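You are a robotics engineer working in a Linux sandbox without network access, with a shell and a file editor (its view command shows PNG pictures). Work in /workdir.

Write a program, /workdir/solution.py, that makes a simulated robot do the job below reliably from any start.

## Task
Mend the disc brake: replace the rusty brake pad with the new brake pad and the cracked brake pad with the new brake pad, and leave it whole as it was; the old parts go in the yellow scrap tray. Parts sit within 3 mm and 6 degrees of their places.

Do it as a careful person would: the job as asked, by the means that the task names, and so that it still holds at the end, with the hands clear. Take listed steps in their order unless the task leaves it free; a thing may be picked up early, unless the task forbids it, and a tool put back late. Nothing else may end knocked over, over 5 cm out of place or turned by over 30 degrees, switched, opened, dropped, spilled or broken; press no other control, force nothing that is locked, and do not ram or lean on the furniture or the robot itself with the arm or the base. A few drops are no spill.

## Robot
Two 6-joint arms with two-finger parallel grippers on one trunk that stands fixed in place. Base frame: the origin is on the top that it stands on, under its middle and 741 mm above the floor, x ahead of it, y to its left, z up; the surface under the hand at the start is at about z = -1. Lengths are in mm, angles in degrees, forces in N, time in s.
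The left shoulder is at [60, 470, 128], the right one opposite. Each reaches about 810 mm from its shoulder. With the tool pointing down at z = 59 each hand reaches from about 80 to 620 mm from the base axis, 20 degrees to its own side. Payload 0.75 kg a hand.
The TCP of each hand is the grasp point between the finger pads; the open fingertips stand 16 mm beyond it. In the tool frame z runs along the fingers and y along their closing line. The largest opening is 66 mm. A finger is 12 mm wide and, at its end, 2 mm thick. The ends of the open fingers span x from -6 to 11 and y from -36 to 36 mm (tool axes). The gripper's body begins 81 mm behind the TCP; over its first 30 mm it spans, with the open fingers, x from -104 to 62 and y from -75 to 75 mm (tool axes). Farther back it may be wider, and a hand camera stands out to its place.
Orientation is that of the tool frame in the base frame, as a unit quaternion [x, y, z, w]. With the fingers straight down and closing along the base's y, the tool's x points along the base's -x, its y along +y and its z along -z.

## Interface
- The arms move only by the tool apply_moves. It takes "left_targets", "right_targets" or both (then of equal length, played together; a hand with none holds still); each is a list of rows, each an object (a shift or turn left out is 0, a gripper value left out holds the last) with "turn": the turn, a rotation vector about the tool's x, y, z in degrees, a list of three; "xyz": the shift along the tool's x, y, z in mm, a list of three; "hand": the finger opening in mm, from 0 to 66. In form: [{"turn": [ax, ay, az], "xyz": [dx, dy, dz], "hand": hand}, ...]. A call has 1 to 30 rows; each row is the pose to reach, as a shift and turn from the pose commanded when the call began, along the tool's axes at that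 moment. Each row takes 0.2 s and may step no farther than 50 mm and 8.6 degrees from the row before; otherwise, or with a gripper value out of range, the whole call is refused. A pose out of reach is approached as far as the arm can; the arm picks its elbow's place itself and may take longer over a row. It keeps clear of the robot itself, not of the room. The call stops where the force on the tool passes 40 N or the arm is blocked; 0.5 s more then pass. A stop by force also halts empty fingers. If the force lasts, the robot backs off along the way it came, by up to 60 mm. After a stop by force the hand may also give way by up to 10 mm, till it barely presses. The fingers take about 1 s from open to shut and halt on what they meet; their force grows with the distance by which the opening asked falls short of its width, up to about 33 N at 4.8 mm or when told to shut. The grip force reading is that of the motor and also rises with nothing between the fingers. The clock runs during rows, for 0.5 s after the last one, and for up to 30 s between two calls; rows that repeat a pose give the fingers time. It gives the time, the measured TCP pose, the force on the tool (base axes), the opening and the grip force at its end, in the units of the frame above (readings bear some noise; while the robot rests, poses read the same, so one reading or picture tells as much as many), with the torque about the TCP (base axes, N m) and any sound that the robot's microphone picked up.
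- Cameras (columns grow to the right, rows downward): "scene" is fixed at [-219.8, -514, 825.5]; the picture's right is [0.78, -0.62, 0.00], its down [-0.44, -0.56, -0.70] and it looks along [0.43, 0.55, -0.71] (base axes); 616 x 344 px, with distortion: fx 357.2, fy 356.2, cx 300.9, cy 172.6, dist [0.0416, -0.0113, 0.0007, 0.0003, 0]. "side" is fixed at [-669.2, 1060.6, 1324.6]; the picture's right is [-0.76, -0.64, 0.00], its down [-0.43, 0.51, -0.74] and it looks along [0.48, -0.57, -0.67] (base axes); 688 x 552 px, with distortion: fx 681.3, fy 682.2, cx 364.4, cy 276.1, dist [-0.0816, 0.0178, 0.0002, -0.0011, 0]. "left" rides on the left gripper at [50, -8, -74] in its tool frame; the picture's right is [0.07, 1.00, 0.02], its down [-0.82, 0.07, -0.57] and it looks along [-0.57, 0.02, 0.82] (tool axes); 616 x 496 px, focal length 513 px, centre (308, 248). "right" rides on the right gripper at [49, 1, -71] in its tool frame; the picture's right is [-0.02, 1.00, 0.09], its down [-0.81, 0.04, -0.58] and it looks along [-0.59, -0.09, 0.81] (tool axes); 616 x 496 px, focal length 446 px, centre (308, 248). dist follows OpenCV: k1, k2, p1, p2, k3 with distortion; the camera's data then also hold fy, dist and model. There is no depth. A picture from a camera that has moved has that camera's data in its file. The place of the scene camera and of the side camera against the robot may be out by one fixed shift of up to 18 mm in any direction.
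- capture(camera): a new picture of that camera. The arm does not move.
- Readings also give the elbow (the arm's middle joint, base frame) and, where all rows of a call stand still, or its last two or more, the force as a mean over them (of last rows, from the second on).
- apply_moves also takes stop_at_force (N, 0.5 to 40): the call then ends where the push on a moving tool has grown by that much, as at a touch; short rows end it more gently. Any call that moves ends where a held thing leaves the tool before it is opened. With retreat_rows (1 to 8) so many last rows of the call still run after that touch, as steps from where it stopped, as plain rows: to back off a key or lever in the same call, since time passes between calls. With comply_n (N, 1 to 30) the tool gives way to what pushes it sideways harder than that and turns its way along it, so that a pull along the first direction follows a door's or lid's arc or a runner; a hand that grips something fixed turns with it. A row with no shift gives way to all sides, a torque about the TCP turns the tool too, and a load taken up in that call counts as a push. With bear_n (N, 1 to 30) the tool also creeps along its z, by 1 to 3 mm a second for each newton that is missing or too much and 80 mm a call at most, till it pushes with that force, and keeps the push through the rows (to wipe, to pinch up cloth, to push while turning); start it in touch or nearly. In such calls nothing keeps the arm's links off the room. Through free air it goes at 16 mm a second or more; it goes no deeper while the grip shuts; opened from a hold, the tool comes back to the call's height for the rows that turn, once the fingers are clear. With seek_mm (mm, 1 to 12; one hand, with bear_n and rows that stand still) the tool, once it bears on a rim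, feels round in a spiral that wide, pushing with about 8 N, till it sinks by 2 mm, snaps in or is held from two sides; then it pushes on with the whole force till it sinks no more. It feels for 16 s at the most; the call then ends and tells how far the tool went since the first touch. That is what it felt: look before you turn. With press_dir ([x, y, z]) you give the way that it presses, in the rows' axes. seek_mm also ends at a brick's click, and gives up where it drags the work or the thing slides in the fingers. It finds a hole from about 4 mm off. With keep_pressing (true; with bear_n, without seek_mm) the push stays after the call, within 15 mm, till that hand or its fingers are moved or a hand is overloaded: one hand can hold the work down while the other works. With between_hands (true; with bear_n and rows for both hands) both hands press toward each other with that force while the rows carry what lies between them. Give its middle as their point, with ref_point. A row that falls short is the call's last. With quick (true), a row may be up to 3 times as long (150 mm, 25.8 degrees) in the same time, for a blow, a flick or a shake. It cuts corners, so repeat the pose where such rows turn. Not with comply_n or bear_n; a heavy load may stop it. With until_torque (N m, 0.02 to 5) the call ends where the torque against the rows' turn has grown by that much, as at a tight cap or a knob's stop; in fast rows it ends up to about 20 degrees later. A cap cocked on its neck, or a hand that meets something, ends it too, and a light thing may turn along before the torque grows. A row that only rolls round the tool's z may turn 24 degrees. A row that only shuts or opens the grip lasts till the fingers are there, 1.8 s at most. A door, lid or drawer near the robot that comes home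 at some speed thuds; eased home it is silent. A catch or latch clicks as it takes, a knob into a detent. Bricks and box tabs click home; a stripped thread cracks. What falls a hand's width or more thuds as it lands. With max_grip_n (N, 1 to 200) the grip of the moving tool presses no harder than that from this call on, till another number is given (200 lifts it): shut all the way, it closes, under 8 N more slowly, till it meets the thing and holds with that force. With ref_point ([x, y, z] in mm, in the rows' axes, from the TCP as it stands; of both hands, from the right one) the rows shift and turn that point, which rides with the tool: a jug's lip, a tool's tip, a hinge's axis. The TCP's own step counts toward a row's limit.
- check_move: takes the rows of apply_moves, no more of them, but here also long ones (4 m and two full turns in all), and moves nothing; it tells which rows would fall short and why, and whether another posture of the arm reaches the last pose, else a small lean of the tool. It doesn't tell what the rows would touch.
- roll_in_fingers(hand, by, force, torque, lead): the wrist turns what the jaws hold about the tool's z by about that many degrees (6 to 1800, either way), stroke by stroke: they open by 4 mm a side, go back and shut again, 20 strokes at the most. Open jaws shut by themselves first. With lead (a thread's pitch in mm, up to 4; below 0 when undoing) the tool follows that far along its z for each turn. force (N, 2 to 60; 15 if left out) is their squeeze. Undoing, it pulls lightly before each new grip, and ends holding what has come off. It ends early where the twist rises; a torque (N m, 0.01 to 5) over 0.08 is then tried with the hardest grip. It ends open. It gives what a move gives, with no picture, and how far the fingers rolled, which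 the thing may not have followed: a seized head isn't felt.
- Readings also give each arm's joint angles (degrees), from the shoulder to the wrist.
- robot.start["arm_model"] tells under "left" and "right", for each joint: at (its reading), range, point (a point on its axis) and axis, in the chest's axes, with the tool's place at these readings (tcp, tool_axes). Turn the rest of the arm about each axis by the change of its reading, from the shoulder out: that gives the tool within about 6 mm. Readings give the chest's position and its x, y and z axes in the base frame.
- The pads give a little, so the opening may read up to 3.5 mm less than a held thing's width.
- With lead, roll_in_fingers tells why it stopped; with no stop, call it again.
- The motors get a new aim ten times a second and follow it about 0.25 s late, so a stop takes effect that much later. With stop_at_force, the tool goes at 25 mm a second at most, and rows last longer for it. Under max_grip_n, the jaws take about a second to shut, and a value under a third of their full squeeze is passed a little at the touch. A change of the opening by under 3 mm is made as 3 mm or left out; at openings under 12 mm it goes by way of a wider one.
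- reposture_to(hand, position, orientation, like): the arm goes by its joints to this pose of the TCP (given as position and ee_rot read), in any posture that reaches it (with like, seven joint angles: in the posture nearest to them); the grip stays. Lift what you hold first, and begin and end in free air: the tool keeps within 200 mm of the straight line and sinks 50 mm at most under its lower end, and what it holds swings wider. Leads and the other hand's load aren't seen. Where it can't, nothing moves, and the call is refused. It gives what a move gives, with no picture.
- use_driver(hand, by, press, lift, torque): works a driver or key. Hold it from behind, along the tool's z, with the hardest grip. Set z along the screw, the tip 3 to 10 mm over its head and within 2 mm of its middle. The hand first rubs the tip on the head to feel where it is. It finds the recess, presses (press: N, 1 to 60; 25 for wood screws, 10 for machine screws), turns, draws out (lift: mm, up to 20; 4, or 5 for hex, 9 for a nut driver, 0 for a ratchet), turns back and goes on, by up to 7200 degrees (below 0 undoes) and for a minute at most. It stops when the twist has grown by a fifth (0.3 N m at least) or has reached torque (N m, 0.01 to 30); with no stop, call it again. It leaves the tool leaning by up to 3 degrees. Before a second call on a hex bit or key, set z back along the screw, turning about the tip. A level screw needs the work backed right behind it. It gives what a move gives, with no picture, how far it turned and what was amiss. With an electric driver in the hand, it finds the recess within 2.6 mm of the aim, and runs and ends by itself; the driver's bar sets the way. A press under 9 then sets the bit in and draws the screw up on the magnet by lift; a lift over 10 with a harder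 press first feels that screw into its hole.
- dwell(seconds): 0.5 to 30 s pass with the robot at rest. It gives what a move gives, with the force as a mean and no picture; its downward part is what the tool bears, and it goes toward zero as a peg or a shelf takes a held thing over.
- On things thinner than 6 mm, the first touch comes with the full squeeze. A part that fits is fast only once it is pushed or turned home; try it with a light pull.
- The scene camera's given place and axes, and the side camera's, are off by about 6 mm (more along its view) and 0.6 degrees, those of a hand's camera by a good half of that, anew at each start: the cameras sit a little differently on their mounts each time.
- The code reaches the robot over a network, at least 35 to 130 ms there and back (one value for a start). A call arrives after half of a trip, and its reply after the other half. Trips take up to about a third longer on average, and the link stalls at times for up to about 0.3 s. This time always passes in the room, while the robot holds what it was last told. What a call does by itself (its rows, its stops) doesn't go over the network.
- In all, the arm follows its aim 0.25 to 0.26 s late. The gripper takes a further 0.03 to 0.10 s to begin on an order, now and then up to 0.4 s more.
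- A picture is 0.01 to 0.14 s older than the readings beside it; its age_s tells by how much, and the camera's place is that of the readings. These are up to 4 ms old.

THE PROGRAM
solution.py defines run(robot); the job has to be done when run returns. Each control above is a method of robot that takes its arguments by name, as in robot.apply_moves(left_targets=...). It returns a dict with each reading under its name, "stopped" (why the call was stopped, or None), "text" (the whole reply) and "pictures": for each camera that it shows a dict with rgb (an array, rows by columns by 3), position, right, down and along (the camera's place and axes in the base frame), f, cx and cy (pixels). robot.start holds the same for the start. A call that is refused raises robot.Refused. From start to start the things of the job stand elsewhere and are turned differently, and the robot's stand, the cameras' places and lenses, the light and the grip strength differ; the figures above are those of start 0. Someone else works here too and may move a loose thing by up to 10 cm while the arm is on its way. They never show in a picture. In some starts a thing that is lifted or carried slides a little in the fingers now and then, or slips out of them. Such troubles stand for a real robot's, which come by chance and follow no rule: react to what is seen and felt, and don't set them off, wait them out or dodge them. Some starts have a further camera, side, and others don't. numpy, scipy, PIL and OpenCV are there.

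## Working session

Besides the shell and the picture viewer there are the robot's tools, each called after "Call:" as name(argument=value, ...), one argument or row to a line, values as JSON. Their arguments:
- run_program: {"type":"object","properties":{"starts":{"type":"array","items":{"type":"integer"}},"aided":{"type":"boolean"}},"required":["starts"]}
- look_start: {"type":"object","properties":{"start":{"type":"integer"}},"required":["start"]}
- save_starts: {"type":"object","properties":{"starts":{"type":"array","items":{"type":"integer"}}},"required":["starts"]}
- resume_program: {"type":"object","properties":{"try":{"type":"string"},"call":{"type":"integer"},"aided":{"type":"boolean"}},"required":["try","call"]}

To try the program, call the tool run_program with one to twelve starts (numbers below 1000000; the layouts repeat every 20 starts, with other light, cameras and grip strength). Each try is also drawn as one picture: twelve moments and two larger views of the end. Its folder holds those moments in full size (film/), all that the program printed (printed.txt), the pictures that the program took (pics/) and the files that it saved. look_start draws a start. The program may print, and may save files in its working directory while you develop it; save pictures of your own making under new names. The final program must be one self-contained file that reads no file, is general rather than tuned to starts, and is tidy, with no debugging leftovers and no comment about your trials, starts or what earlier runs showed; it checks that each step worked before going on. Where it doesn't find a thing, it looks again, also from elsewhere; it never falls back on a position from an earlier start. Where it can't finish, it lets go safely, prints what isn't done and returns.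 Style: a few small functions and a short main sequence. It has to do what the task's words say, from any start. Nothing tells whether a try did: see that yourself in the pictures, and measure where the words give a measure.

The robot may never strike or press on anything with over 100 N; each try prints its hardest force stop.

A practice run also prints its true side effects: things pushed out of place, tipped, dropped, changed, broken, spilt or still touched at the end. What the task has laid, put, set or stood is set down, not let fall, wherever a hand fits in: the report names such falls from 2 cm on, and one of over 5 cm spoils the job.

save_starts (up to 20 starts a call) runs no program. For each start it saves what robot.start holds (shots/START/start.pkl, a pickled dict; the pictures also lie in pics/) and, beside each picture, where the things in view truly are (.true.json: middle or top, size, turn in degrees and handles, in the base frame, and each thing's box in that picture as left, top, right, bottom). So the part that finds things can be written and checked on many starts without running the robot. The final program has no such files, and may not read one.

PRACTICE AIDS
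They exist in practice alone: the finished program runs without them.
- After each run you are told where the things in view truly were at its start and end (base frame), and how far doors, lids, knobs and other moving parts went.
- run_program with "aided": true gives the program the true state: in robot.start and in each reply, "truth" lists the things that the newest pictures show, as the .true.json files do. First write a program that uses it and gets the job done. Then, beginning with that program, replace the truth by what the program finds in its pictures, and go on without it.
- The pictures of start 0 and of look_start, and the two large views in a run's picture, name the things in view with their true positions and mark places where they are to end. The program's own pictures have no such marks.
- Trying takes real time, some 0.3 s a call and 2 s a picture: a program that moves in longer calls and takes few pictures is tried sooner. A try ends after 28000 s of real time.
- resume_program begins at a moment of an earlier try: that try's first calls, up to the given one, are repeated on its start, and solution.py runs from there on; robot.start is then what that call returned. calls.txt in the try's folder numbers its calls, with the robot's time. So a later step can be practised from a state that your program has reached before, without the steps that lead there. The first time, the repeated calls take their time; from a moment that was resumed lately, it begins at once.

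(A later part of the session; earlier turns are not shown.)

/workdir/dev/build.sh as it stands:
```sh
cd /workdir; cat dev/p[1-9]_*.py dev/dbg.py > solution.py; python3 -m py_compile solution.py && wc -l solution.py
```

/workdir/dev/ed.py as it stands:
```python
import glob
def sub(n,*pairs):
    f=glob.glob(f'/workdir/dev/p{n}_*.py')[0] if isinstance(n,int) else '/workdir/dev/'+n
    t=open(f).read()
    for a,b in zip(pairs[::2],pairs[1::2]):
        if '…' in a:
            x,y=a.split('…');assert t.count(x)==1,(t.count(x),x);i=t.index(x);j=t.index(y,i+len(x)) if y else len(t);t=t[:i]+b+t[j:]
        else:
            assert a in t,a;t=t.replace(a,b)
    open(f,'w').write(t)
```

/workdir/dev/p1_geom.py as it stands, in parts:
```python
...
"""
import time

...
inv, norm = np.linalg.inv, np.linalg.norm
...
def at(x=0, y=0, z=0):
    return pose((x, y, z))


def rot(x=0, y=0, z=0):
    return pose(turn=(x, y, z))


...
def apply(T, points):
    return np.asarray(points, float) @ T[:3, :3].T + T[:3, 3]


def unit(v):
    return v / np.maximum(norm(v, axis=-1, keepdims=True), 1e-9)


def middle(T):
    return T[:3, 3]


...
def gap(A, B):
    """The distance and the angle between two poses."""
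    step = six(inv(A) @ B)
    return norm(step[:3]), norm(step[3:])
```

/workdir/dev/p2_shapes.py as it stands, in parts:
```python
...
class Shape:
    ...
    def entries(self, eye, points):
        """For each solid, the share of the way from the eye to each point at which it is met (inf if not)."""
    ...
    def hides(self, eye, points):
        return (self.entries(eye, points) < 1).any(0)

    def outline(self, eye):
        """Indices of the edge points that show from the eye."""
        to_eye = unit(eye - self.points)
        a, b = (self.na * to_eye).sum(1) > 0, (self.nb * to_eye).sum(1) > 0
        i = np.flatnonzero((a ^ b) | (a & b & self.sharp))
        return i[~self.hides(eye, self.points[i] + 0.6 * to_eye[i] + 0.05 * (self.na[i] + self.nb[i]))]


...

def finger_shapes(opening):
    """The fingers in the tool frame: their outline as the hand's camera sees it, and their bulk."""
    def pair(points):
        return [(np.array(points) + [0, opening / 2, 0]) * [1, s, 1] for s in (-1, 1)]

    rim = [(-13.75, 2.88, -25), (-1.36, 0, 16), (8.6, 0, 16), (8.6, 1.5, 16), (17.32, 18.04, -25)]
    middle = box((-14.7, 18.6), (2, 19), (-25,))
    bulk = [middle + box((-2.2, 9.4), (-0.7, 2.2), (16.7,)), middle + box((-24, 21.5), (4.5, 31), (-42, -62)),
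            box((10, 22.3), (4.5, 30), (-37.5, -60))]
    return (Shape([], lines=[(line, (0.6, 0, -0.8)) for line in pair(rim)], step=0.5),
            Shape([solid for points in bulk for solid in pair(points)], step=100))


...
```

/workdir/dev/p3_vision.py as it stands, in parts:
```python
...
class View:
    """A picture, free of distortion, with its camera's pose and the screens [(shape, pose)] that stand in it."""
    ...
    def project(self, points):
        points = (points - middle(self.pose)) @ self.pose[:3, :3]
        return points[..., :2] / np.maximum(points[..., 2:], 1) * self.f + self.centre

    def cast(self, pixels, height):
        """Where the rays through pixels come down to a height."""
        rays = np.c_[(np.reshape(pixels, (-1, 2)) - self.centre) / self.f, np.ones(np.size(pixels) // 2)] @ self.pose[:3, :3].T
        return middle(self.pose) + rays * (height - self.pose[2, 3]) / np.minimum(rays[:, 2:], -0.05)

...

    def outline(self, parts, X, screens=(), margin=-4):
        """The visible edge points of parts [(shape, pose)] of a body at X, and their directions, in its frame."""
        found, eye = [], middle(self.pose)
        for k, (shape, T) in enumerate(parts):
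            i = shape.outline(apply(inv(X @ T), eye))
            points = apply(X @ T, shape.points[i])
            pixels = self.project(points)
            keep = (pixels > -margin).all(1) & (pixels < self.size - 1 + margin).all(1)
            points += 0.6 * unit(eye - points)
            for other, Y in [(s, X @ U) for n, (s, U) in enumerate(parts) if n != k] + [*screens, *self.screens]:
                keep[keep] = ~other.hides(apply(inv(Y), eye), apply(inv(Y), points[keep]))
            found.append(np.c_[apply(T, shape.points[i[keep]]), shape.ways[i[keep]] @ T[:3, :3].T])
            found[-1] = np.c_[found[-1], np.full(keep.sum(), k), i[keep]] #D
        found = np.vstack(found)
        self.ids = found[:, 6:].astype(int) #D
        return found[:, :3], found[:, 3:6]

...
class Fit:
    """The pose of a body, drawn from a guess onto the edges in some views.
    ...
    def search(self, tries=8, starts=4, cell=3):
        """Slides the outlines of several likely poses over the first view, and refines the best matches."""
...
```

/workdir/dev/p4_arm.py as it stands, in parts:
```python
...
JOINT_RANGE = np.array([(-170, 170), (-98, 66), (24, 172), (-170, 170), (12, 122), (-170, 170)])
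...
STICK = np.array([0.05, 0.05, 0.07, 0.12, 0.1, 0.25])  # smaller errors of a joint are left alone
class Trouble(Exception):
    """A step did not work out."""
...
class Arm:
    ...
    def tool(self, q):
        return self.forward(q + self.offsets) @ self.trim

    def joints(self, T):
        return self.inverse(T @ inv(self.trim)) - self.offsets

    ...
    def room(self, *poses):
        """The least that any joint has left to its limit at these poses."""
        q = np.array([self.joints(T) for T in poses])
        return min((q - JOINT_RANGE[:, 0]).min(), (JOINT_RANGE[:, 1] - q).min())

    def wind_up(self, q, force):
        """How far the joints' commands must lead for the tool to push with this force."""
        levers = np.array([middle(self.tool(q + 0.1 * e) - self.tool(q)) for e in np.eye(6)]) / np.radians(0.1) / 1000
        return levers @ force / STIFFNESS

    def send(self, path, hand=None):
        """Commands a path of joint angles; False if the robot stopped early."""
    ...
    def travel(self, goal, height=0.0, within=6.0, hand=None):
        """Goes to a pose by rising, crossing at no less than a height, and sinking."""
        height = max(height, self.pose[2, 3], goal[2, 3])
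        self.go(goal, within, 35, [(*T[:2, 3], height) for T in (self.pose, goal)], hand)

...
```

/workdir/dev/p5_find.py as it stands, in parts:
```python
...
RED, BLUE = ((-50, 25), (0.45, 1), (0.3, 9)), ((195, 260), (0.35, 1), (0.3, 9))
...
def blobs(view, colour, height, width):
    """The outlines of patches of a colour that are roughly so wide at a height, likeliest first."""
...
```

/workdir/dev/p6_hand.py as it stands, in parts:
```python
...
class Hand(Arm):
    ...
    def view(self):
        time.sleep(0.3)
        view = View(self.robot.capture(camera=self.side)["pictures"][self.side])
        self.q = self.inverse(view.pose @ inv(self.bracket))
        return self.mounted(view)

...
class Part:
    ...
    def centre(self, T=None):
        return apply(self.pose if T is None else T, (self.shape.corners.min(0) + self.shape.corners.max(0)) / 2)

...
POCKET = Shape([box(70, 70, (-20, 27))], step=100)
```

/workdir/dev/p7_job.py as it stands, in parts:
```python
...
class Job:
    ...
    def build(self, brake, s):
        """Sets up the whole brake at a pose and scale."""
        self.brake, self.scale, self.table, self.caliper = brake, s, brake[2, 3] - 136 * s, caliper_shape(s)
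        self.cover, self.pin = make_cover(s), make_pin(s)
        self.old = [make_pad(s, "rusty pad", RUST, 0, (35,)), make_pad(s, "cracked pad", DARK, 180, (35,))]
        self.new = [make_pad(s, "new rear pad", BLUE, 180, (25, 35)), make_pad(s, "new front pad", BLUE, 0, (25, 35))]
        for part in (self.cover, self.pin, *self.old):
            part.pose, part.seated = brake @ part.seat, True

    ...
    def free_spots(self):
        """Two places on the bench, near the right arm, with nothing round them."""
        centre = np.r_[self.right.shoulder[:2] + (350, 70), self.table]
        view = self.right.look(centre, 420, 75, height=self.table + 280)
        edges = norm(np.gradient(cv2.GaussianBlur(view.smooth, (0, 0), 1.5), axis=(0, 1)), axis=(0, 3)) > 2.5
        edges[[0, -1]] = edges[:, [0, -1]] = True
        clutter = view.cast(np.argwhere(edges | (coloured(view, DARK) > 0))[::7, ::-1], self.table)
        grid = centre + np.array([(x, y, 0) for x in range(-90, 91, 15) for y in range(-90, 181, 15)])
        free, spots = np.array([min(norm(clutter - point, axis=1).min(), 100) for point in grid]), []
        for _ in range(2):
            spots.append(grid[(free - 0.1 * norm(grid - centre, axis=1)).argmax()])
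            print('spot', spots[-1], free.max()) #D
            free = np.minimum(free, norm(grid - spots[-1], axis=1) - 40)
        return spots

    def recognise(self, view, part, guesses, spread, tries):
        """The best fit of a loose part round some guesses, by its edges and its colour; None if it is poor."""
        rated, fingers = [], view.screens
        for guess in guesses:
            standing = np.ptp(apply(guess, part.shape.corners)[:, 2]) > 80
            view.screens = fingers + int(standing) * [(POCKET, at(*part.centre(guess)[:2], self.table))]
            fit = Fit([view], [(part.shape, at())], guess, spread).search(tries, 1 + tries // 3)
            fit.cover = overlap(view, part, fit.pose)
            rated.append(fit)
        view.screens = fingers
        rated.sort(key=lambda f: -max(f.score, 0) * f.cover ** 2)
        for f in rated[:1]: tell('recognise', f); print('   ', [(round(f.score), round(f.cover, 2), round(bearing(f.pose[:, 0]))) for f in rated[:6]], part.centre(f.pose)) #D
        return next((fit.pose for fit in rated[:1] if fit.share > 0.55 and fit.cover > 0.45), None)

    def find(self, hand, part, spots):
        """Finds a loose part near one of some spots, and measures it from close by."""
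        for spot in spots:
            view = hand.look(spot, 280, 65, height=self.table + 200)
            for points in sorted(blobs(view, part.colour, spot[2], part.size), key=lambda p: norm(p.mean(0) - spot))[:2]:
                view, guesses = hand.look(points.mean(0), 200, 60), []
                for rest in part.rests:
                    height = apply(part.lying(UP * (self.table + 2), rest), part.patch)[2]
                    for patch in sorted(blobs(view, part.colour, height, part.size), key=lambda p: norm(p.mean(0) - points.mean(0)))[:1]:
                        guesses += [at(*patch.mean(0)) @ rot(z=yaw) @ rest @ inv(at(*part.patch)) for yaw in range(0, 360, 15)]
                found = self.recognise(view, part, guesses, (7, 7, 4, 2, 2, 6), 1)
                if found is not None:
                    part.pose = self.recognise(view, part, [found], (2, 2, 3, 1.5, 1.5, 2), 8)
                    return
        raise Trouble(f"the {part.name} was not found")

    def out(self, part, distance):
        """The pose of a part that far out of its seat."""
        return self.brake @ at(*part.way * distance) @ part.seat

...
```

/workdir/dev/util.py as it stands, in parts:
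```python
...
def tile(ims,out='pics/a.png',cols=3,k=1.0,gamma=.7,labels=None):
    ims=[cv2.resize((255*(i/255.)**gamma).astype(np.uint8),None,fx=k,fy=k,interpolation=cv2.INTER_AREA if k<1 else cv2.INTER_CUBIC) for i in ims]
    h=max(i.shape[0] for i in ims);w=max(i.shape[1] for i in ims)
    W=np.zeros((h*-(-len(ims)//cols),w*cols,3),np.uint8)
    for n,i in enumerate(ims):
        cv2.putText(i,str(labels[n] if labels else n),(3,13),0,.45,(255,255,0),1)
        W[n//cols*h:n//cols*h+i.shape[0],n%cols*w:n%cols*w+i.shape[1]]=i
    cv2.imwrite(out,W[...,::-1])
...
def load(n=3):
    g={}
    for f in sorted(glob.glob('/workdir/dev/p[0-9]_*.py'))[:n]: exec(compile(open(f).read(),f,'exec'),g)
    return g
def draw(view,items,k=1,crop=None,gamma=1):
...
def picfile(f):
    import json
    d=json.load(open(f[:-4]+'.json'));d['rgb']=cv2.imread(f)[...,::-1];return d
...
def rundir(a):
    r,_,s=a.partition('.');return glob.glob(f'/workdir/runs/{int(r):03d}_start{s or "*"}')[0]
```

```bash
cd /workdir && python3 - <<'E'
import sys;sys.path.insert(0,'dev')
from ed import sub
sub(2,'''    def outline(self, eye):''','''    def holds(self, points):
        """For each point, in how many of the solids it lies."""
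        return sum((points @ planes[:, :3].T + planes[:, 3] < 0.05).all(1) for planes in self.planes)

    def outline(self, eye):''','        within = sum(…        bend = ','''        self.points, self.ways, self.na, self.nb, self.ijt = np.split(rows if seams else rows[self.holds(rows[:, :3]) < 2], 5, axis=1)
''','def finger_shapes','@functools.lru_cache\ndef finger_shapes','for solid in pair(points)], step=100)','for solid in pair(points)], step=10)')
sub(1,'import time','import functools\nimport time')
sub(4,'    def path(self…    def travel(','''    def near(self, q, point):
        """Joint angles within their ranges that put the tool at a point, turned as much like at q as can be."""
        for _ in range(6):
            T = self.tool(q)
            free = q + (self.joints(at(*(point - middle(T))) @ T) - q + 180) % 360 - 180
            q = np.clip(free, *(JOINT_RANGE + (-3, 3)).T)
            if (q == free).all():
                break
        return q

    def glide(self, goal, pace=30.0, via=(), force=None, hand=None, urge=0.0):
        """Goes to a pose along straight lines, with each joint's command led against its friction and a force."""
        points = np.array([middle(self.pose), *via, middle(goal)])
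        marks = np.cumsum(np.r_[0, norm(np.diff(points, axis=0), axis=1)])
        start, turn = self.q, self.near(self.joints(goal), middle(goal)) - self.q
        n = int(max(marks[-1] / pace, abs(turn).max() / 7)) + 1
        path = [self.near(start + turn * t, [np.interp(t * marks[-1], marks, c) for c in points.T]) for t in np.arange(1, n + 1) / n]
        way, commands = np.zeros(6), []
        for before, q in zip([start, *path], path):
            way = np.clip(way + (q - before) / STICK, -1, 1)
            lead = self.lag.mean(0) + way ** 3 * (np.ptp(self.lag, axis=0) / 2 + urge)
            commands.append(q + lead + (0 if force is None else self.wind_up(q, force)))
        went = self.send(commands, hand)
        if went and force is None:
            for j in np.flatnonzero((abs(way) == 1) & ((n > 1) | (way * (self.q - start) > 0.1))):
                miss = np.clip((commands[-1] - self.q)[j] - self.lag[int(way[j] > 0), j], -0.6, 0.6)
                self.lag[:, j] += miss * np.array((0.2, 0.45) if way[j] > 0 else (0.45, 0.2))
            self.lag = np.sort(self.lag, axis=0)
        return went

    def go(self, goal, within=0.7, pace=30.0, via=(), hand=None, point=(0, 0, 0), loose=(0, 0, 0)):
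        """Goes through free air as near to a pose as it can, and corrects until a point of the tool is there.

        An error along the direction loose counts less.
        """
        if self.room(goal) < -3: print('  !! beyond range', self.joints(goal)) #D
        goal, urge, loose = self.tool(self.near(self.joints(goal), middle(goal))), np.zeros(6), np.array(loose)
        for k in range(12):
            before = self.joints(goal) - self.q
            if not self.glide(goal, pace, () if k else via, hand=hand, urge=urge):
                raise Trouble(f"the {self.side} arm was stopped")
            stuck = (abs(before) > STICK) & ((self.joints(goal) - self.q) * np.sign(before) > 0.6 * abs(before))
            urge = np.where(stuck, np.minimum(urge + 0.07, 0.4), 0)
            off = apply(self.pose, point) - apply(goal, point)
            if max(norm(off - 0.6 * loose * (off @ loose)), 0.9 * gap(goal, self.pose)[1]) < within * (1 + 0.06 * k):
                break
        else: print('  !! go left', off, gap(goal, self.pose)[1]) #D

''')
sub(5,'def coloured(…def blobs(','''@functools.lru_cache(4)
def coloured(view, colour):
    """The mask of a colour in a view, whose greyish parts give the white balance; screens are left out."""
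    rgb = cv2.GaussianBlur(view.rgb.astype(np.float32), (0, 0), 1.0) + 1
    grid = np.mgrid[2:view.size[0]:4, 2:view.size[1]:4].T
    hidden = view.hidden(view.cast(grid, -20), view.screens).reshape(grid.shape[:2]).astype(np.uint8)
    clear = cv2.resize(cv2.dilate(hidden, None), view.size.tolist()) == 0
    grey = rgb[clear & (rgb.min(2) > 0.7 * rgb.max(2))]
    hsv = cv2.cvtColor(rgb / (np.median(grey, axis=0) if len(grey) else 120), cv2.COLOR_RGB2HSV)
    hsv[..., 0] = (hsv[..., 0] + 60) % 360 - 60
    return cv2.inRange(hsv, *np.array(colour, np.float32).T.copy()) * clear


def overlap(view, part, X, screens):
    """How well the coloured solids of a part at X cover the patch of that colour round it (0 to 1)."""
    corners = view.project(apply(X, part.shape.corners))
    (left, top), (right, bottom) = np.clip([corners.min(0) - 8, corners.max(0) + 8], 0, view.size).astype(int)
    pixels = np.mgrid[left:right:2, top:bottom:2].reshape(2, -1).T
    eye, points = middle(view.pose), view.cast(pixels, -100)
    shares = part.shape.entries(apply(inv(X), eye), apply(inv(X), points))
    expected = (shares.min(0) < 1) & (shares.argmin(0) < part.tinted)
    expected &= ~view.hidden(eye + (points - eye) * shares.min(0, initial=1)[:, None], [*screens, *view.screens])
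    seen = coloured(view, part.colour)[pixels[:, 1], pixels[:, 0]] > 0
    return (expected & seen).sum() / ((expected | seen).sum() + 10)


''')
sub(3,'''    def outline(self, parts''','''    def hidden(self, points, screens):
        behind = np.zeros(len(points), bool)
        for shape, T in screens:
            behind[~behind] = shape.hides(apply(inv(T), middle(self.pose)), apply(inv(T), points[~behind]))
        return behind

    def outline(self, parts''','            points += 0.6…            found.append(','''            others = [(s, X @ U) for n, (s, U) in enumerate(parts) if n != k]
            keep[keep] = ~self.hidden((points + 0.6 * unit(eye - points))[keep], [*others, *screens, *self.screens])
''')
sub(7,'        rated, fingers = …        rated.sort','''        rated = []
        for guess in guesses:
            standing = np.ptp(apply(guess, part.shape.corners)[:, 2]) > 80
            screens = [(POCKET, at(*part.centre(guess)[:2], self.table))] if standing else []
            fit = Fit([view], [(part.shape, at())], guess, spread, screens=screens).search(tries, 1 + tries // 3)
            fit.cover = overlap(view, part, fit.pose, screens)
            rated.append(fit)
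''','f.cover ** 2','f.cover','''                    part.pose = self.recognise(view, part, [found], (2, 2, 3, 1.5, 1.5, 2), 8)''','''                    part.pose = found''','RUST, 0, (35,)','RUST, 0, (35, 45)','DARK, 180, (35,)','DARK, 180, (35, 45)',
'range(-90, 91, 15) for y in range(-90, 181, 15)','range(-120, 46, 15) for y in range(-120, 151, 15)',".min(), 100) for point",".min(), 120) for point","axis=1) - 40)","axis=1))")
E
bash dev/build.sh; cat > dev/t8.py <<'E'
import sys,time;sys.path.insert(0,'dev')
from util import *
globals().update(load(7))
d=rundir('11.1');L,F=pickle.load(open(d+'/log.pkl','rb'))
f=[f for f in F if f['what']=='recognise'][0]
v=View(picfile(picfiles(d,L)[f['n']]));v.pose=f['cam']
J=Job.__new__(Job);J.build(at(237,-26,124),.96);J.table=-7
p=J.new[0];t=time.time()
import builtins;builtins.tell=lambda w,f:print(f.share)
X=J.recognise(v,p,[at(*apply(f['X'],p.patch))@rot(z=y)@inv(at(*p.patch)) for y in range(0,360,15)],(7,7,4,2,2,6),1);print(time.time()-t)
tile([draw(v,[([(p.shape,at())],X,())]),np.dstack([coloured(v,BLUE)]*3)],cols=2)
E
cat >> dev/util.py <<'E'
def picfiles(d,L):
    return dict(zip([e['n'] for e in L if e['name']=='capture'],sorted((f for f in glob.glob(d+'/pics/*.png') if '/000_' not in f),key=lambda f:int(f.split('/')[-1].split('_')[0]))))
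E
python3 dev/t8.py
```

```text
936 solution.py
0.8858560794044665
    [(230, np.float64(0.59), 6), (230, np.float64(0.59), 6), (225, np.float64(0.59), 6), (223, np.float64(0.59), 6), (197, np.float64(0.44), -174), (196, np.float64(0.44), -174)] [ 264.99 -264.44   44.8 ]
0.8899362087249756
```

View /workdir/pics/a.png

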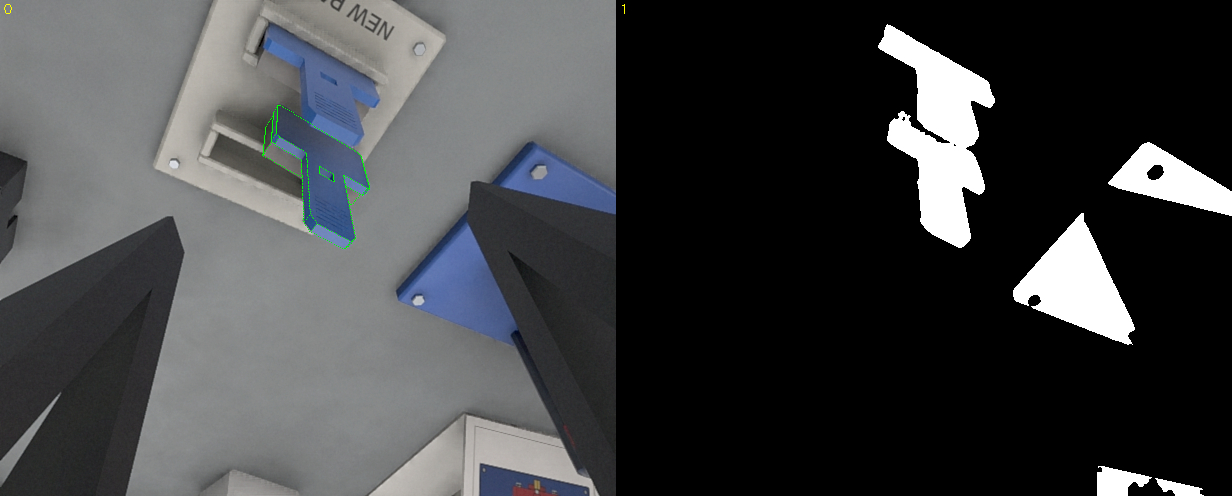

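```bash
cd /workdir && ls dev && cat dev/p1_geom.py dev/p2_shapes.py dev/p3_vision.py
```

```text
ba0.py
base0.py
build.sh
dbg.py
ed.py
fits.py
last.sh
log.sh
mont.py
p1_geom.py
p2_shapes.py
p3_vision.py
p4_arm.py
p5_find.py
p6_hand.py
p7_job.py
show.py
t1.py
t2.py
t3.py
t4.py
t5.py
t6.py
t7.py
t8.py
util.py
x1.py
x2.py
zoom.py
"""Mends a disc brake: cover off, pin out, old pads to the tray, new pads in, pin in, cover on.

Poses are 4 x 4 matrices, lengths mm, angles degrees. The brake's frame has its origin in the middle
of the caliper's top, x along the pin from head to tip, and z up.
"""
import functools
import time

import cv2
import numpy as np
from scipy.optimize import least_squares
from scipy.spatial import ConvexHull
from scipy.spatial.transform import Rotation

inv, norm = np.linalg.inv, np.linalg.norm


# ---------------------------------------------------------------- poses

def pose(shift=(0, 0, 0), turn=(0, 0, 0)):
    T = np.eye(4)
    T[:3, :3] = cv2.Rodrigues(np.radians(np.array(turn, float)))[0]
    T[:3, 3] = shift
    return T


def at(x=0, y=0, z=0):
    return pose((x, y, z))


def rot(x=0, y=0, z=0):
    return pose(turn=(x, y, z))


def six(T):
    """Shift and rotation vector of a pose."""
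    return np.r_[T[:3, 3], Rotation.from_matrix(T[:3, :3]).as_rotvec(degrees=True)]


def unsix(v):
    return pose(v[:3], v[3:])


def apply(T, points):
    return np.asarray(points, float) @ T[:3, :3].T + T[:3, 3]


def unit(v):
    return v / np.maximum(norm(v, axis=-1, keepdims=True), 1e-9)


def middle(T):
    return T[:3, 3]


def bearing(v):
    return np.degrees(np.arctan2(v[1], v[0]))


def gap(A, B):
    """The distance and the angle between two poses."""
    step = six(inv(A) @ B)
    return norm(step[:3]), norm(step[3:])


# ---------------------------------------------------------------- shapes

class Shape:
    """Convex solids with points along their edges. Blanks only hide things; lines are drawn on faces."""

    def __init__(self, solids, blanks=(), lines=(), scale=1.0, step=1.5, seams=True):
        self.planes, corners, edges = [], [], []
        for k, solid in enumerate([*solids, *blanks]):
            hull = ConvexHull(np.array(solid, float) * scale)
            self.planes.append(np.unique(hull.equations.round(5), axis=0))
            if k < len(solids):
                for a, b in ((a, b) for a, near in enumerate(hull.neighbors) for b in near if a < b):
                    na, nb = hull.equations[[a, b], :3]
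                    if na @ nb < 0.9999:
                        edges.append((*np.intersect1d(hull.simplices[a], hull.simplices[b]) + len(corners), na, nb))
                corners += list(hull.points)
        for line, normal in lines:
            edges += [(len(corners) + i, len(corners) + i + 1, normal, normal) for i in range(len(line) - 1)]
            corners += list(np.array(line, float) * scale)
        self.corners = np.array(corners)
        rows = []
        for i, j, na, nb in edges:
            a, b = self.corners[i], self.corners[j]
            n = int(np.clip(round(norm(b - a) / step), 1, 45))
            rows += [np.r_[a + (b - a) * t, unit(b - a), na, nb, i, j, t] for t in (np.arange(n) + 0.5) / n]
        rows = np.array(rows)
        self.points, self.ways, self.na, self.nb, self.ijt = np.split(rows if seams else rows[self.holds(rows[:, :3]) < 2], 5, axis=1)
        bend = (self.na * self.nb).sum(1)
        self.sharp = (bend < 0.88) | (bend > 0.9999)

    def entries(self, eye, points):
        """For each solid, the share of the way from the eye to each point at which it is met (inf if not)."""
        shares = np.full((len(self.planes), len(points)), np.inf)
        for row, planes in zip(shares, self.planes):
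            slope = (points - eye) @ planes[:, :3].T + 1e-9
            t = -(planes[:, :3] @ eye + planes[:, 3]) / slope
            first = np.where(slope < 0, t, 0).max(1, initial=0)
            np.copyto(row, first, where=first < np.where(slope > 0, t, 1).min(1, initial=1))
        return shares

    def hides(self, eye, points):
        return (self.entries(eye, points) < 1).any(0)

    def holds(self, points):
        """For each point, in how many of the solids it lies."""
        return sum((points @ planes[:, :3].T + planes[:, 3] < 0.05).all(1) for planes in self.planes)

    def outline(self, eye):
        """Indices of the edge points that show from the eye."""
        to_eye = unit(eye - self.points)
        a, b = (self.na * to_eye).sum(1) > 0, (self.nb * to_eye).sum(1) > 0
        i = np.flatnonzero((a ^ b) | (a & b & self.sharp))
        return i[~self.hides(eye, self.points[i] + 0.6 * to_eye[i] + 0.05 * (self.na[i] + self.nb[i]))]


def box(x, y, z):
    """Corners of a box; each span is a pair, or one number for a half width."""
    x, y, z = (s if np.ndim(s) else (-s, s) for s in (x, y, z))
    return [(a, b, c) for a in x for b in y for c in z]


def slab(x, half):
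    """A prism along x, from the half of its (y, z) profile."""
    return [(a, s * y, z) for a in x for s in (-1, 1) for y, z in half]


def rod(x, radius, y=0.0, z=0.0, sides=20):
    """A prism or cone along x, with a corner on top."""
    angles = np.arange(sides) * 2 * np.pi / sides
    return [(a, y + r * np.sin(t), z + r * np.cos(t)) for a, r in zip(x, np.broadcast_to(radius, len(x))) for t in angles]


def square(x, y, z):
    """The outline of a level rectangle, as a line of a Shape."""
    return [(-x, -y, z), (x, -y, z), (x, y, z), (-x, y, z), (-x, -y, z)], (0, 0, 1)


D = dict(cx=40.72, ty=50.43, sy=60.04, sz=-9.97, ly=60.01, lz=-36.12, by=38.53, bz=-52.66, px=67.58, py=139.95, pz=-127.21, tz=-136.,
         dx=4.89, dr=108.21, dz=-108.20, pisx=49.46, pisr=21.78, pisz=-26.85, bx0=25.03, bx1=34.83, br=8.71, az=9.49, nx=31., ny=-48.5, nz=10.8,
         vx=23.59, vy=35.6, vz=32.96, wx=21.20, wy=14.76, h0=-59.62, h1=-44.13, hr=8.29, kr=4.27,
         t0=15.26, t1=19.73, tw=10.71, tc=7.77, tt=54.92, tcz=50.84, pw=27.30, ps=-1.26, pc=25.39, psz=-3.21, lw=26.44, lt=-5.38, lx=5.59, pb=-40.5, pbz=-38.5, lb=-39.5, lg=.8, hw=3.94, hz=8.61,
         ox=20.5, oy=27.5, rx=19., r0=28.5, r1=32., rz=4., sr=3., s1=34., s2=38.7, tr=1.2, ix=21.2, iy=33.2, iz=30.6, nw=4.5, nh=14.,
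         fa=8.60, fb=-1.36, fo=1.50, fix=-13.75, fiy=2.88, fox=17.32, foy=18.04, boy=47.5, boz=-24., box=45., kx0=47., kx1=55., ky=45., kz=-20.)


@functools.lru_cache
def finger_shapes(opening):
    """The fingers in the tool frame: their outline as the hand's camera sees it, and their bulk."""
    def pair(points):
        return [(np.array(points) + [0, opening / 2, 0]) * [1, s, 1] for s in (-1, 1)]

    rim = [(-13.75, 2.88, -25), (-1.36, 0, 16), (8.6, 0, 16), (8.6, 1.5, 16), (17.32, 18.04, -25)]
    middle = box((-14.7, 18.6), (2, 19), (-25,))
    bulk = [middle + box((-2.2, 9.4), (-0.7, 2.2), (16.7,)), middle + box((-24, 21.5), (4.5, 31), (-42, -62)),
            box((10, 22.3), (4.5, 30), (-37.5, -60))]
    return (Shape([], lines=[(line, (0.6, 0, -0.8)) for line in pair(rim)], step=0.5),
            Shape([solid for points in bulk for solid in pair(points)], step=10))


def caliper_shape(s):
    body = slab((-D['cx'], D['cx']), [(D['ty'], 0), (D['sy'], D['sz']), (D['ly'], D['lz']), (D['by'], D['bz'])])
    plate = box(D['px'], D['py'], (D['tz'], D['pz']))
    disc = slab((-D['dx'], D['dx']), [(D['dr'] * np.cos(t), D['dz'] + D['dr'] * np.sin(t)) for t in np.radians(np.arange(0, 90, 6))])
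    pistons = [rod((k * D['cx'], k * D['pisx']), D['pisr'], z=D['pisz'], sides=32) for k in (-1, 1)]
    bosses = [rod((k * D['bx0'], k * D['bx1']), D['br'], z=D['az']) for k in (-1, 1)]
    blanks = [rod((-D['box'], -D['cx']), 7, k * D['boy'], D['boz'], 8) for k in (-1, 1)]
    blanks += [box(D['rx'], (k * D['r0'], k * D['r1']), (0, D['rz'])) for k in (-1, 1)]
    blanks += [box((D['kx0'], D['kx1']), D['ky'], (D['pz'], D['kz'])), box((27, 35), (-52.5, -44.5), (0, 11.5)), rod((-30, 0), 58, 0, -126, 12)]
    return Shape([body, plate, disc, *pistons, *bosses], blanks, [([(k * D['ox'], -D['oy'], 0), (k * D['ox'], D['oy'], 0)], (0, 0, 1)) for k in (-1, 1)], s)


def cover_shape(s):
    return Shape([box(D['vx'], D['vy'], (0, D['vz']))], lines=[square(D['wx'], D['wy'], D['vz'])], scale=s)


def pin_shape(s):
    return Shape([rod((D['h0'], D['h1']), D['hr'], z=D['az'], sides=6), rod((D['h1'], -D['bx1']), D['kr'], z=D['az']),
                  rod((-D['bx1'], D['s1'], D['s2']), (D['sr'], D['sr'], D['tr']), z=D['az'])], scale=s, step=0.7)


def pad_shape(s):
    x = (-D['t1'], -D['t0'])
    tab = slab(x, [(D['tw'], D['ps'] - 1), (D['tw'], D['tcz']), (D['tc'], D['tt'])])
    back = slab(x, [(D['pc'], D['ps']), (D['pw'], D['psz']), (D['pw'], D['pbz']), (D['pc'], D['pb'])])
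    lining = box((-D['t0'], -D['lx']), D['lw'], (D['lb'], D['lt']))
    hole = [([(a, y * D['hw'], D['hz'] + z * D['hw']) for y, z, _ in square(1, 1, 0)[0]], (k, 0, 0)) for a, k in zip(x, (-1, 1))]
    return Shape([tab, back, lining], lines=hole, scale=s, step=1.0, seams=False)


# ---------------------------------------------------------------- fitting shapes to pictures

class View:
    """A picture, free of distortion, with its camera's pose and the screens [(shape, pose)] that stand in it."""

    def __init__(self, picture):
        self.f, self.centre = picture["f"], np.array([picture["cx"] - 0.5, picture["cy"] - 0.5])
        self.rgb = np.ascontiguousarray(picture["rgb"], np.uint8)
        if "dist" in picture:
            lens = np.array([[self.f, 0, self.centre[0]], [0, self.f, self.centre[1]], [0, 0, 1]])
            given = lens * [1, picture.get("fy", self.f) / self.f, 1]
            self.rgb = cv2.undistort(self.rgb, given, np.array(picture["dist"], float), None, lens)
        self.pose, self.screens = at(*picture["position"]), []
        self.pose[:3, :3] = Rotation.from_matrix(np.c_[picture["right"], picture["down"], picture["along"]]).as_matrix()
        self.size = np.array(self.rgb.shape[1::-1])
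        self.smooth = np.sqrt(cv2.GaussianBlur(self.rgb.astype(np.float32), (0, 0), 0.8) + 8) * 16
        self.grain = 0.5 + float(np.median(norm(self.smooth[:, 2:] - self.smooth[:, :-2], axis=2))) / 2
        self.maps = {}

    def project(self, points):
        points = (points - middle(self.pose)) @ self.pose[:3, :3]
        return points[..., :2] / np.maximum(points[..., 2:], 1) * self.f + self.centre

    def cast(self, pixels, height):
        """Where the rays through pixels come down to a height."""
        rays = np.c_[(np.reshape(pixels, (-1, 2)) - self.centre) / self.f, np.ones(np.size(pixels) // 2)] @ self.pose[:3, :3].T
        return middle(self.pose) + rays * (height - self.pose[2, 3]) / np.minimum(rays[:, 2:], -0.05)

    def sample(self, pixels):
        return cv2.remap(self.smooth, pixels.astype(np.float32), None, cv2.INTER_LINEAR, borderMode=cv2.BORDER_REPLICATE)

    def hidden(self, points, screens):
        behind = np.zeros(len(points), bool)
        for shape, T in screens:
            behind[~behind] = shape.hides(apply(inv(T), middle(self.pose)), apply(inv(T), points[~behind]))
        return behind

    def outline(self, parts, X, screens=(), margin=-4):
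        """The visible edge points of parts [(shape, pose)] of a body at X, and their directions, in its frame."""
        found, eye = [], middle(self.pose)
        for k, (shape, T) in enumerate(parts):
            i = shape.outline(apply(inv(X @ T), eye))
            points = apply(X @ T, shape.points[i])
            pixels = self.project(points)
            keep = (pixels > -margin).all(1) & (pixels < self.size - 1 + margin).all(1)
            others = [(s, X @ U) for n, (s, U) in enumerate(parts) if n != k]
            keep[keep] = ~self.hidden((points + 0.6 * unit(eye - points))[keep], [*others, *screens, *self.screens])
            found.append(np.c_[apply(T, shape.points[i[keep]]), shape.ways[i[keep]] @ T[:3, :3].T])
            found[-1] = np.c_[found[-1], np.full(keep.sum(), k), i[keep]] #D
        found = np.vstack(found)
        self.ids = found[:, 6:].astype(int) #D
        return found[:, :3], found[:, 3:6]

    def normals(self, X, points, ways):
        along = unit(self.project(apply(X, points + 0.2 * ways)) - self.project(apply(X, points)))
        return along[:, ::-1] * [1, -1]

    def crossings(self, pixels, normals, reach):
        """Where edges of the picture cross each normal, and how clear they are (0 to 1)."""
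        t = np.arange(-reach - 2, reach + 3.0)
        line = pixels[:, None] + t[None, :, None] * normals[:, None]
        side = (normals[:, ::-1] * [1, -1])[:, None]
        a, b, c = (self.sample(line + k * side) for k in (-2, 0, 2))
        mean = (a + b + c) / 3
        g = norm(mean[:, 2:] - mean[:, :-2], axis=2) / 2
        lo, mid, hi = g[:, :-2], g[:, 1:-1], g[:, 2:]
        clear = np.maximum(mid - 0.8 * self.grain - norm(a - c, axis=2)[:, 2:-2] / 4, 0) * ((mid >= lo) & (mid > hi))
        return t[2:-2] + np.clip(0.5 * (hi - lo) / np.maximum(2 * mid - lo - hi, 1e-3), -1, 1), clear / (clear + 1.5 * self.grain)

    def edge_maps(self, cell):
        """For eight directions, how near each cell of the picture is to an edge of that direction."""
        if cell not in self.maps:
            soft = cv2.GaussianBlur(self.smooth, (0, 0), 0.9)
            gy, gx = np.gradient(soft, axis=(0, 1))
            maps = []
            for t in np.arange(8) * np.pi / 8:
                g = norm(gx * np.cos(t) + gy * np.sin(t), axis=2) - 2 * norm(gy * np.cos(t) - gx * np.sin(t), axis=2)
                g = np.maximum(g - 0.3 * self.grain, 0).astype(np.float32)
                g = cv2.dilate(g / (g + 1.5 * self.grain), np.ones((cell | 1, cell | 1), np.uint8))
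                maps.append(cv2.GaussianBlur(g, (0, 0), 0.6 * cell)[::cell, ::cell])
            self.maps[cell] = np.array(maps) - 0.7 * np.mean(maps, axis=0)
        return self.maps[cell]


class Fit:
    """The pose of a body, drawn from a guess onto the edges in some views.

    spread is the guess's uncertainty along and about the axes of pivot, by default the base's at the body's middle.
    """

    def __init__(self, views, parts, guess, spread, pivot=None, screens=()):
        self.views, self.parts, self.screens = views, parts, screens
        self.pivot = at(*apply(guess @ parts[0][1], parts[0][0].corners.mean(0))) if pivot is None else pivot
        self.body, self.spread = inv(self.pivot) @ guess, np.array(spread, float)
        self.change, self.score, self.share, self.count = np.zeros(6), -1e9, 0.0, 0

    def placed(self, change):
        return self.pivot @ unsix(change * self.spread) @ self.body

    @property
    def pose(self):
        return self.placed(self.change)

    def slopes(self, view, change, points):
        pixels = view.project(apply(self.placed(change), points))
        moved = [view.project(apply(self.placed(change + 0.01 * e), points)) for e in np.eye(6)]
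        return pixels, (np.stack(moved, axis=2) - pixels[..., None]) / 0.01

    def refine(self, change=None, widths=(5, 3, 2, 1.2, 0.8)):
        """Descends from one start, and keeps the result if it is the best so far."""
        change = self.change if change is None else change
        for k, width in enumerate(widths):
            X, rows = self.placed(change), []
            if k % 2 == 0:
                outlines = [view.outline(self.parts, X, self.screens) for view in self.views]
            for view, (points, ways) in zip(self.views, outlines):
                if len(points) > 11:
                    normals, (pixels, slopes) = view.normals(X, points, ways), self.slopes(view, change, points)
                    rows.append((np.einsum("nc,nck->nk", normals, slopes), *view.crossings(pixels, normals, int(3 * width + 2))))
            if not rows:
                return self
            (slopes, where, clear), step = map(np.vstack, zip(*rows)), np.zeros(6)
            for _ in range(8):
                pull = clear * np.exp(-0.5 * ((where - (slopes @ step)[:, None]) / width) ** 2)
                weight = pull.max(1) / (1 + width ** 2)
                misses = (pull * where).sum(1) / (pull.sum(1) + 1e-9)
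                step = np.linalg.solve(slopes.T @ (slopes * weight[:, None]) + np.eye(6), slopes.T @ (weight * misses) - change)
            change = change + step
        score = (pull.max(1) - 0.12).sum() - 0.5 * change @ change
        if score > self.score:
            self.change, self.score, self.count, self.share = change, score, len(pull), (pull.max(1) > 0.2).mean()
        return self

    def slide(self, change, cell):
        """Slides one outline over the first view; gives the two best matches as (match, change)."""
        view, X = self.views[0], self.placed(change)
        points, ways = view.outline(self.parts, X, self.screens, margin=20)
        if len(points) < 12:
            return
        every = len(points) // 250 + 1
        points, ways, maps = points[::every], ways[::every], view.edge_maps(cell)
        pixels, slopes = self.slopes(view, change, points)
        slope, turns = slopes.mean(0), np.round(bearing(view.normals(X, points, ways).T) / 22.5).astype(int) % 8
        r = int(np.clip(2.5 * norm(slope, axis=1).max(), 6, 150) / cell)
        padded = np.pad(maps, ((0, 0), (2 * r + 1, 2 * r + 1), (2 * r + 1, 2 * r + 1)))
        cells = np.round((pixels - slope @ change) / cell).astype(int)
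        cells = np.clip(cells, -r - 1, np.array(maps.shape[:0:-1]) + r) + r + 1
        match = every * sum(padded[t, v:v + 2 * r + 1, u:u + 2 * r + 1] for t, (u, v) in zip(turns, cells))
        for _ in range(2):
            (v, u), best = np.unravel_index(match.argmax(), match.shape), change
            for _ in range(2):
                now = view.project(apply(self.placed(best), points)).mean(0) - pixels.mean(0)
                best = best + np.linalg.pinv(slope, 0.02) @ (np.array([u - r, v - r]) * cell - slope @ change - now)
            yield match[v, u] - 0.5 * best @ best, best
            match[max(v - 3, 0):v + 4, max(u - 3, 0):u + 5] = -1e9

    def search(self, tries=8, starts=4, cell=3):
        """Slides the outlines of several likely poses over the first view, and refines the best matches."""
        changes = [np.zeros(6), *np.random.default_rng(0).normal(size=(tries - 1, 6)) * 0.9]
        matches = sorted((match for change in changes for match in self.slide(change, cell)), key=lambda m: -m[0])
        for _, change in matches[:starts]:
            self.refine(change, (7, 5, 3, 2, 1.2, 0.8))
        return self.refine()
```

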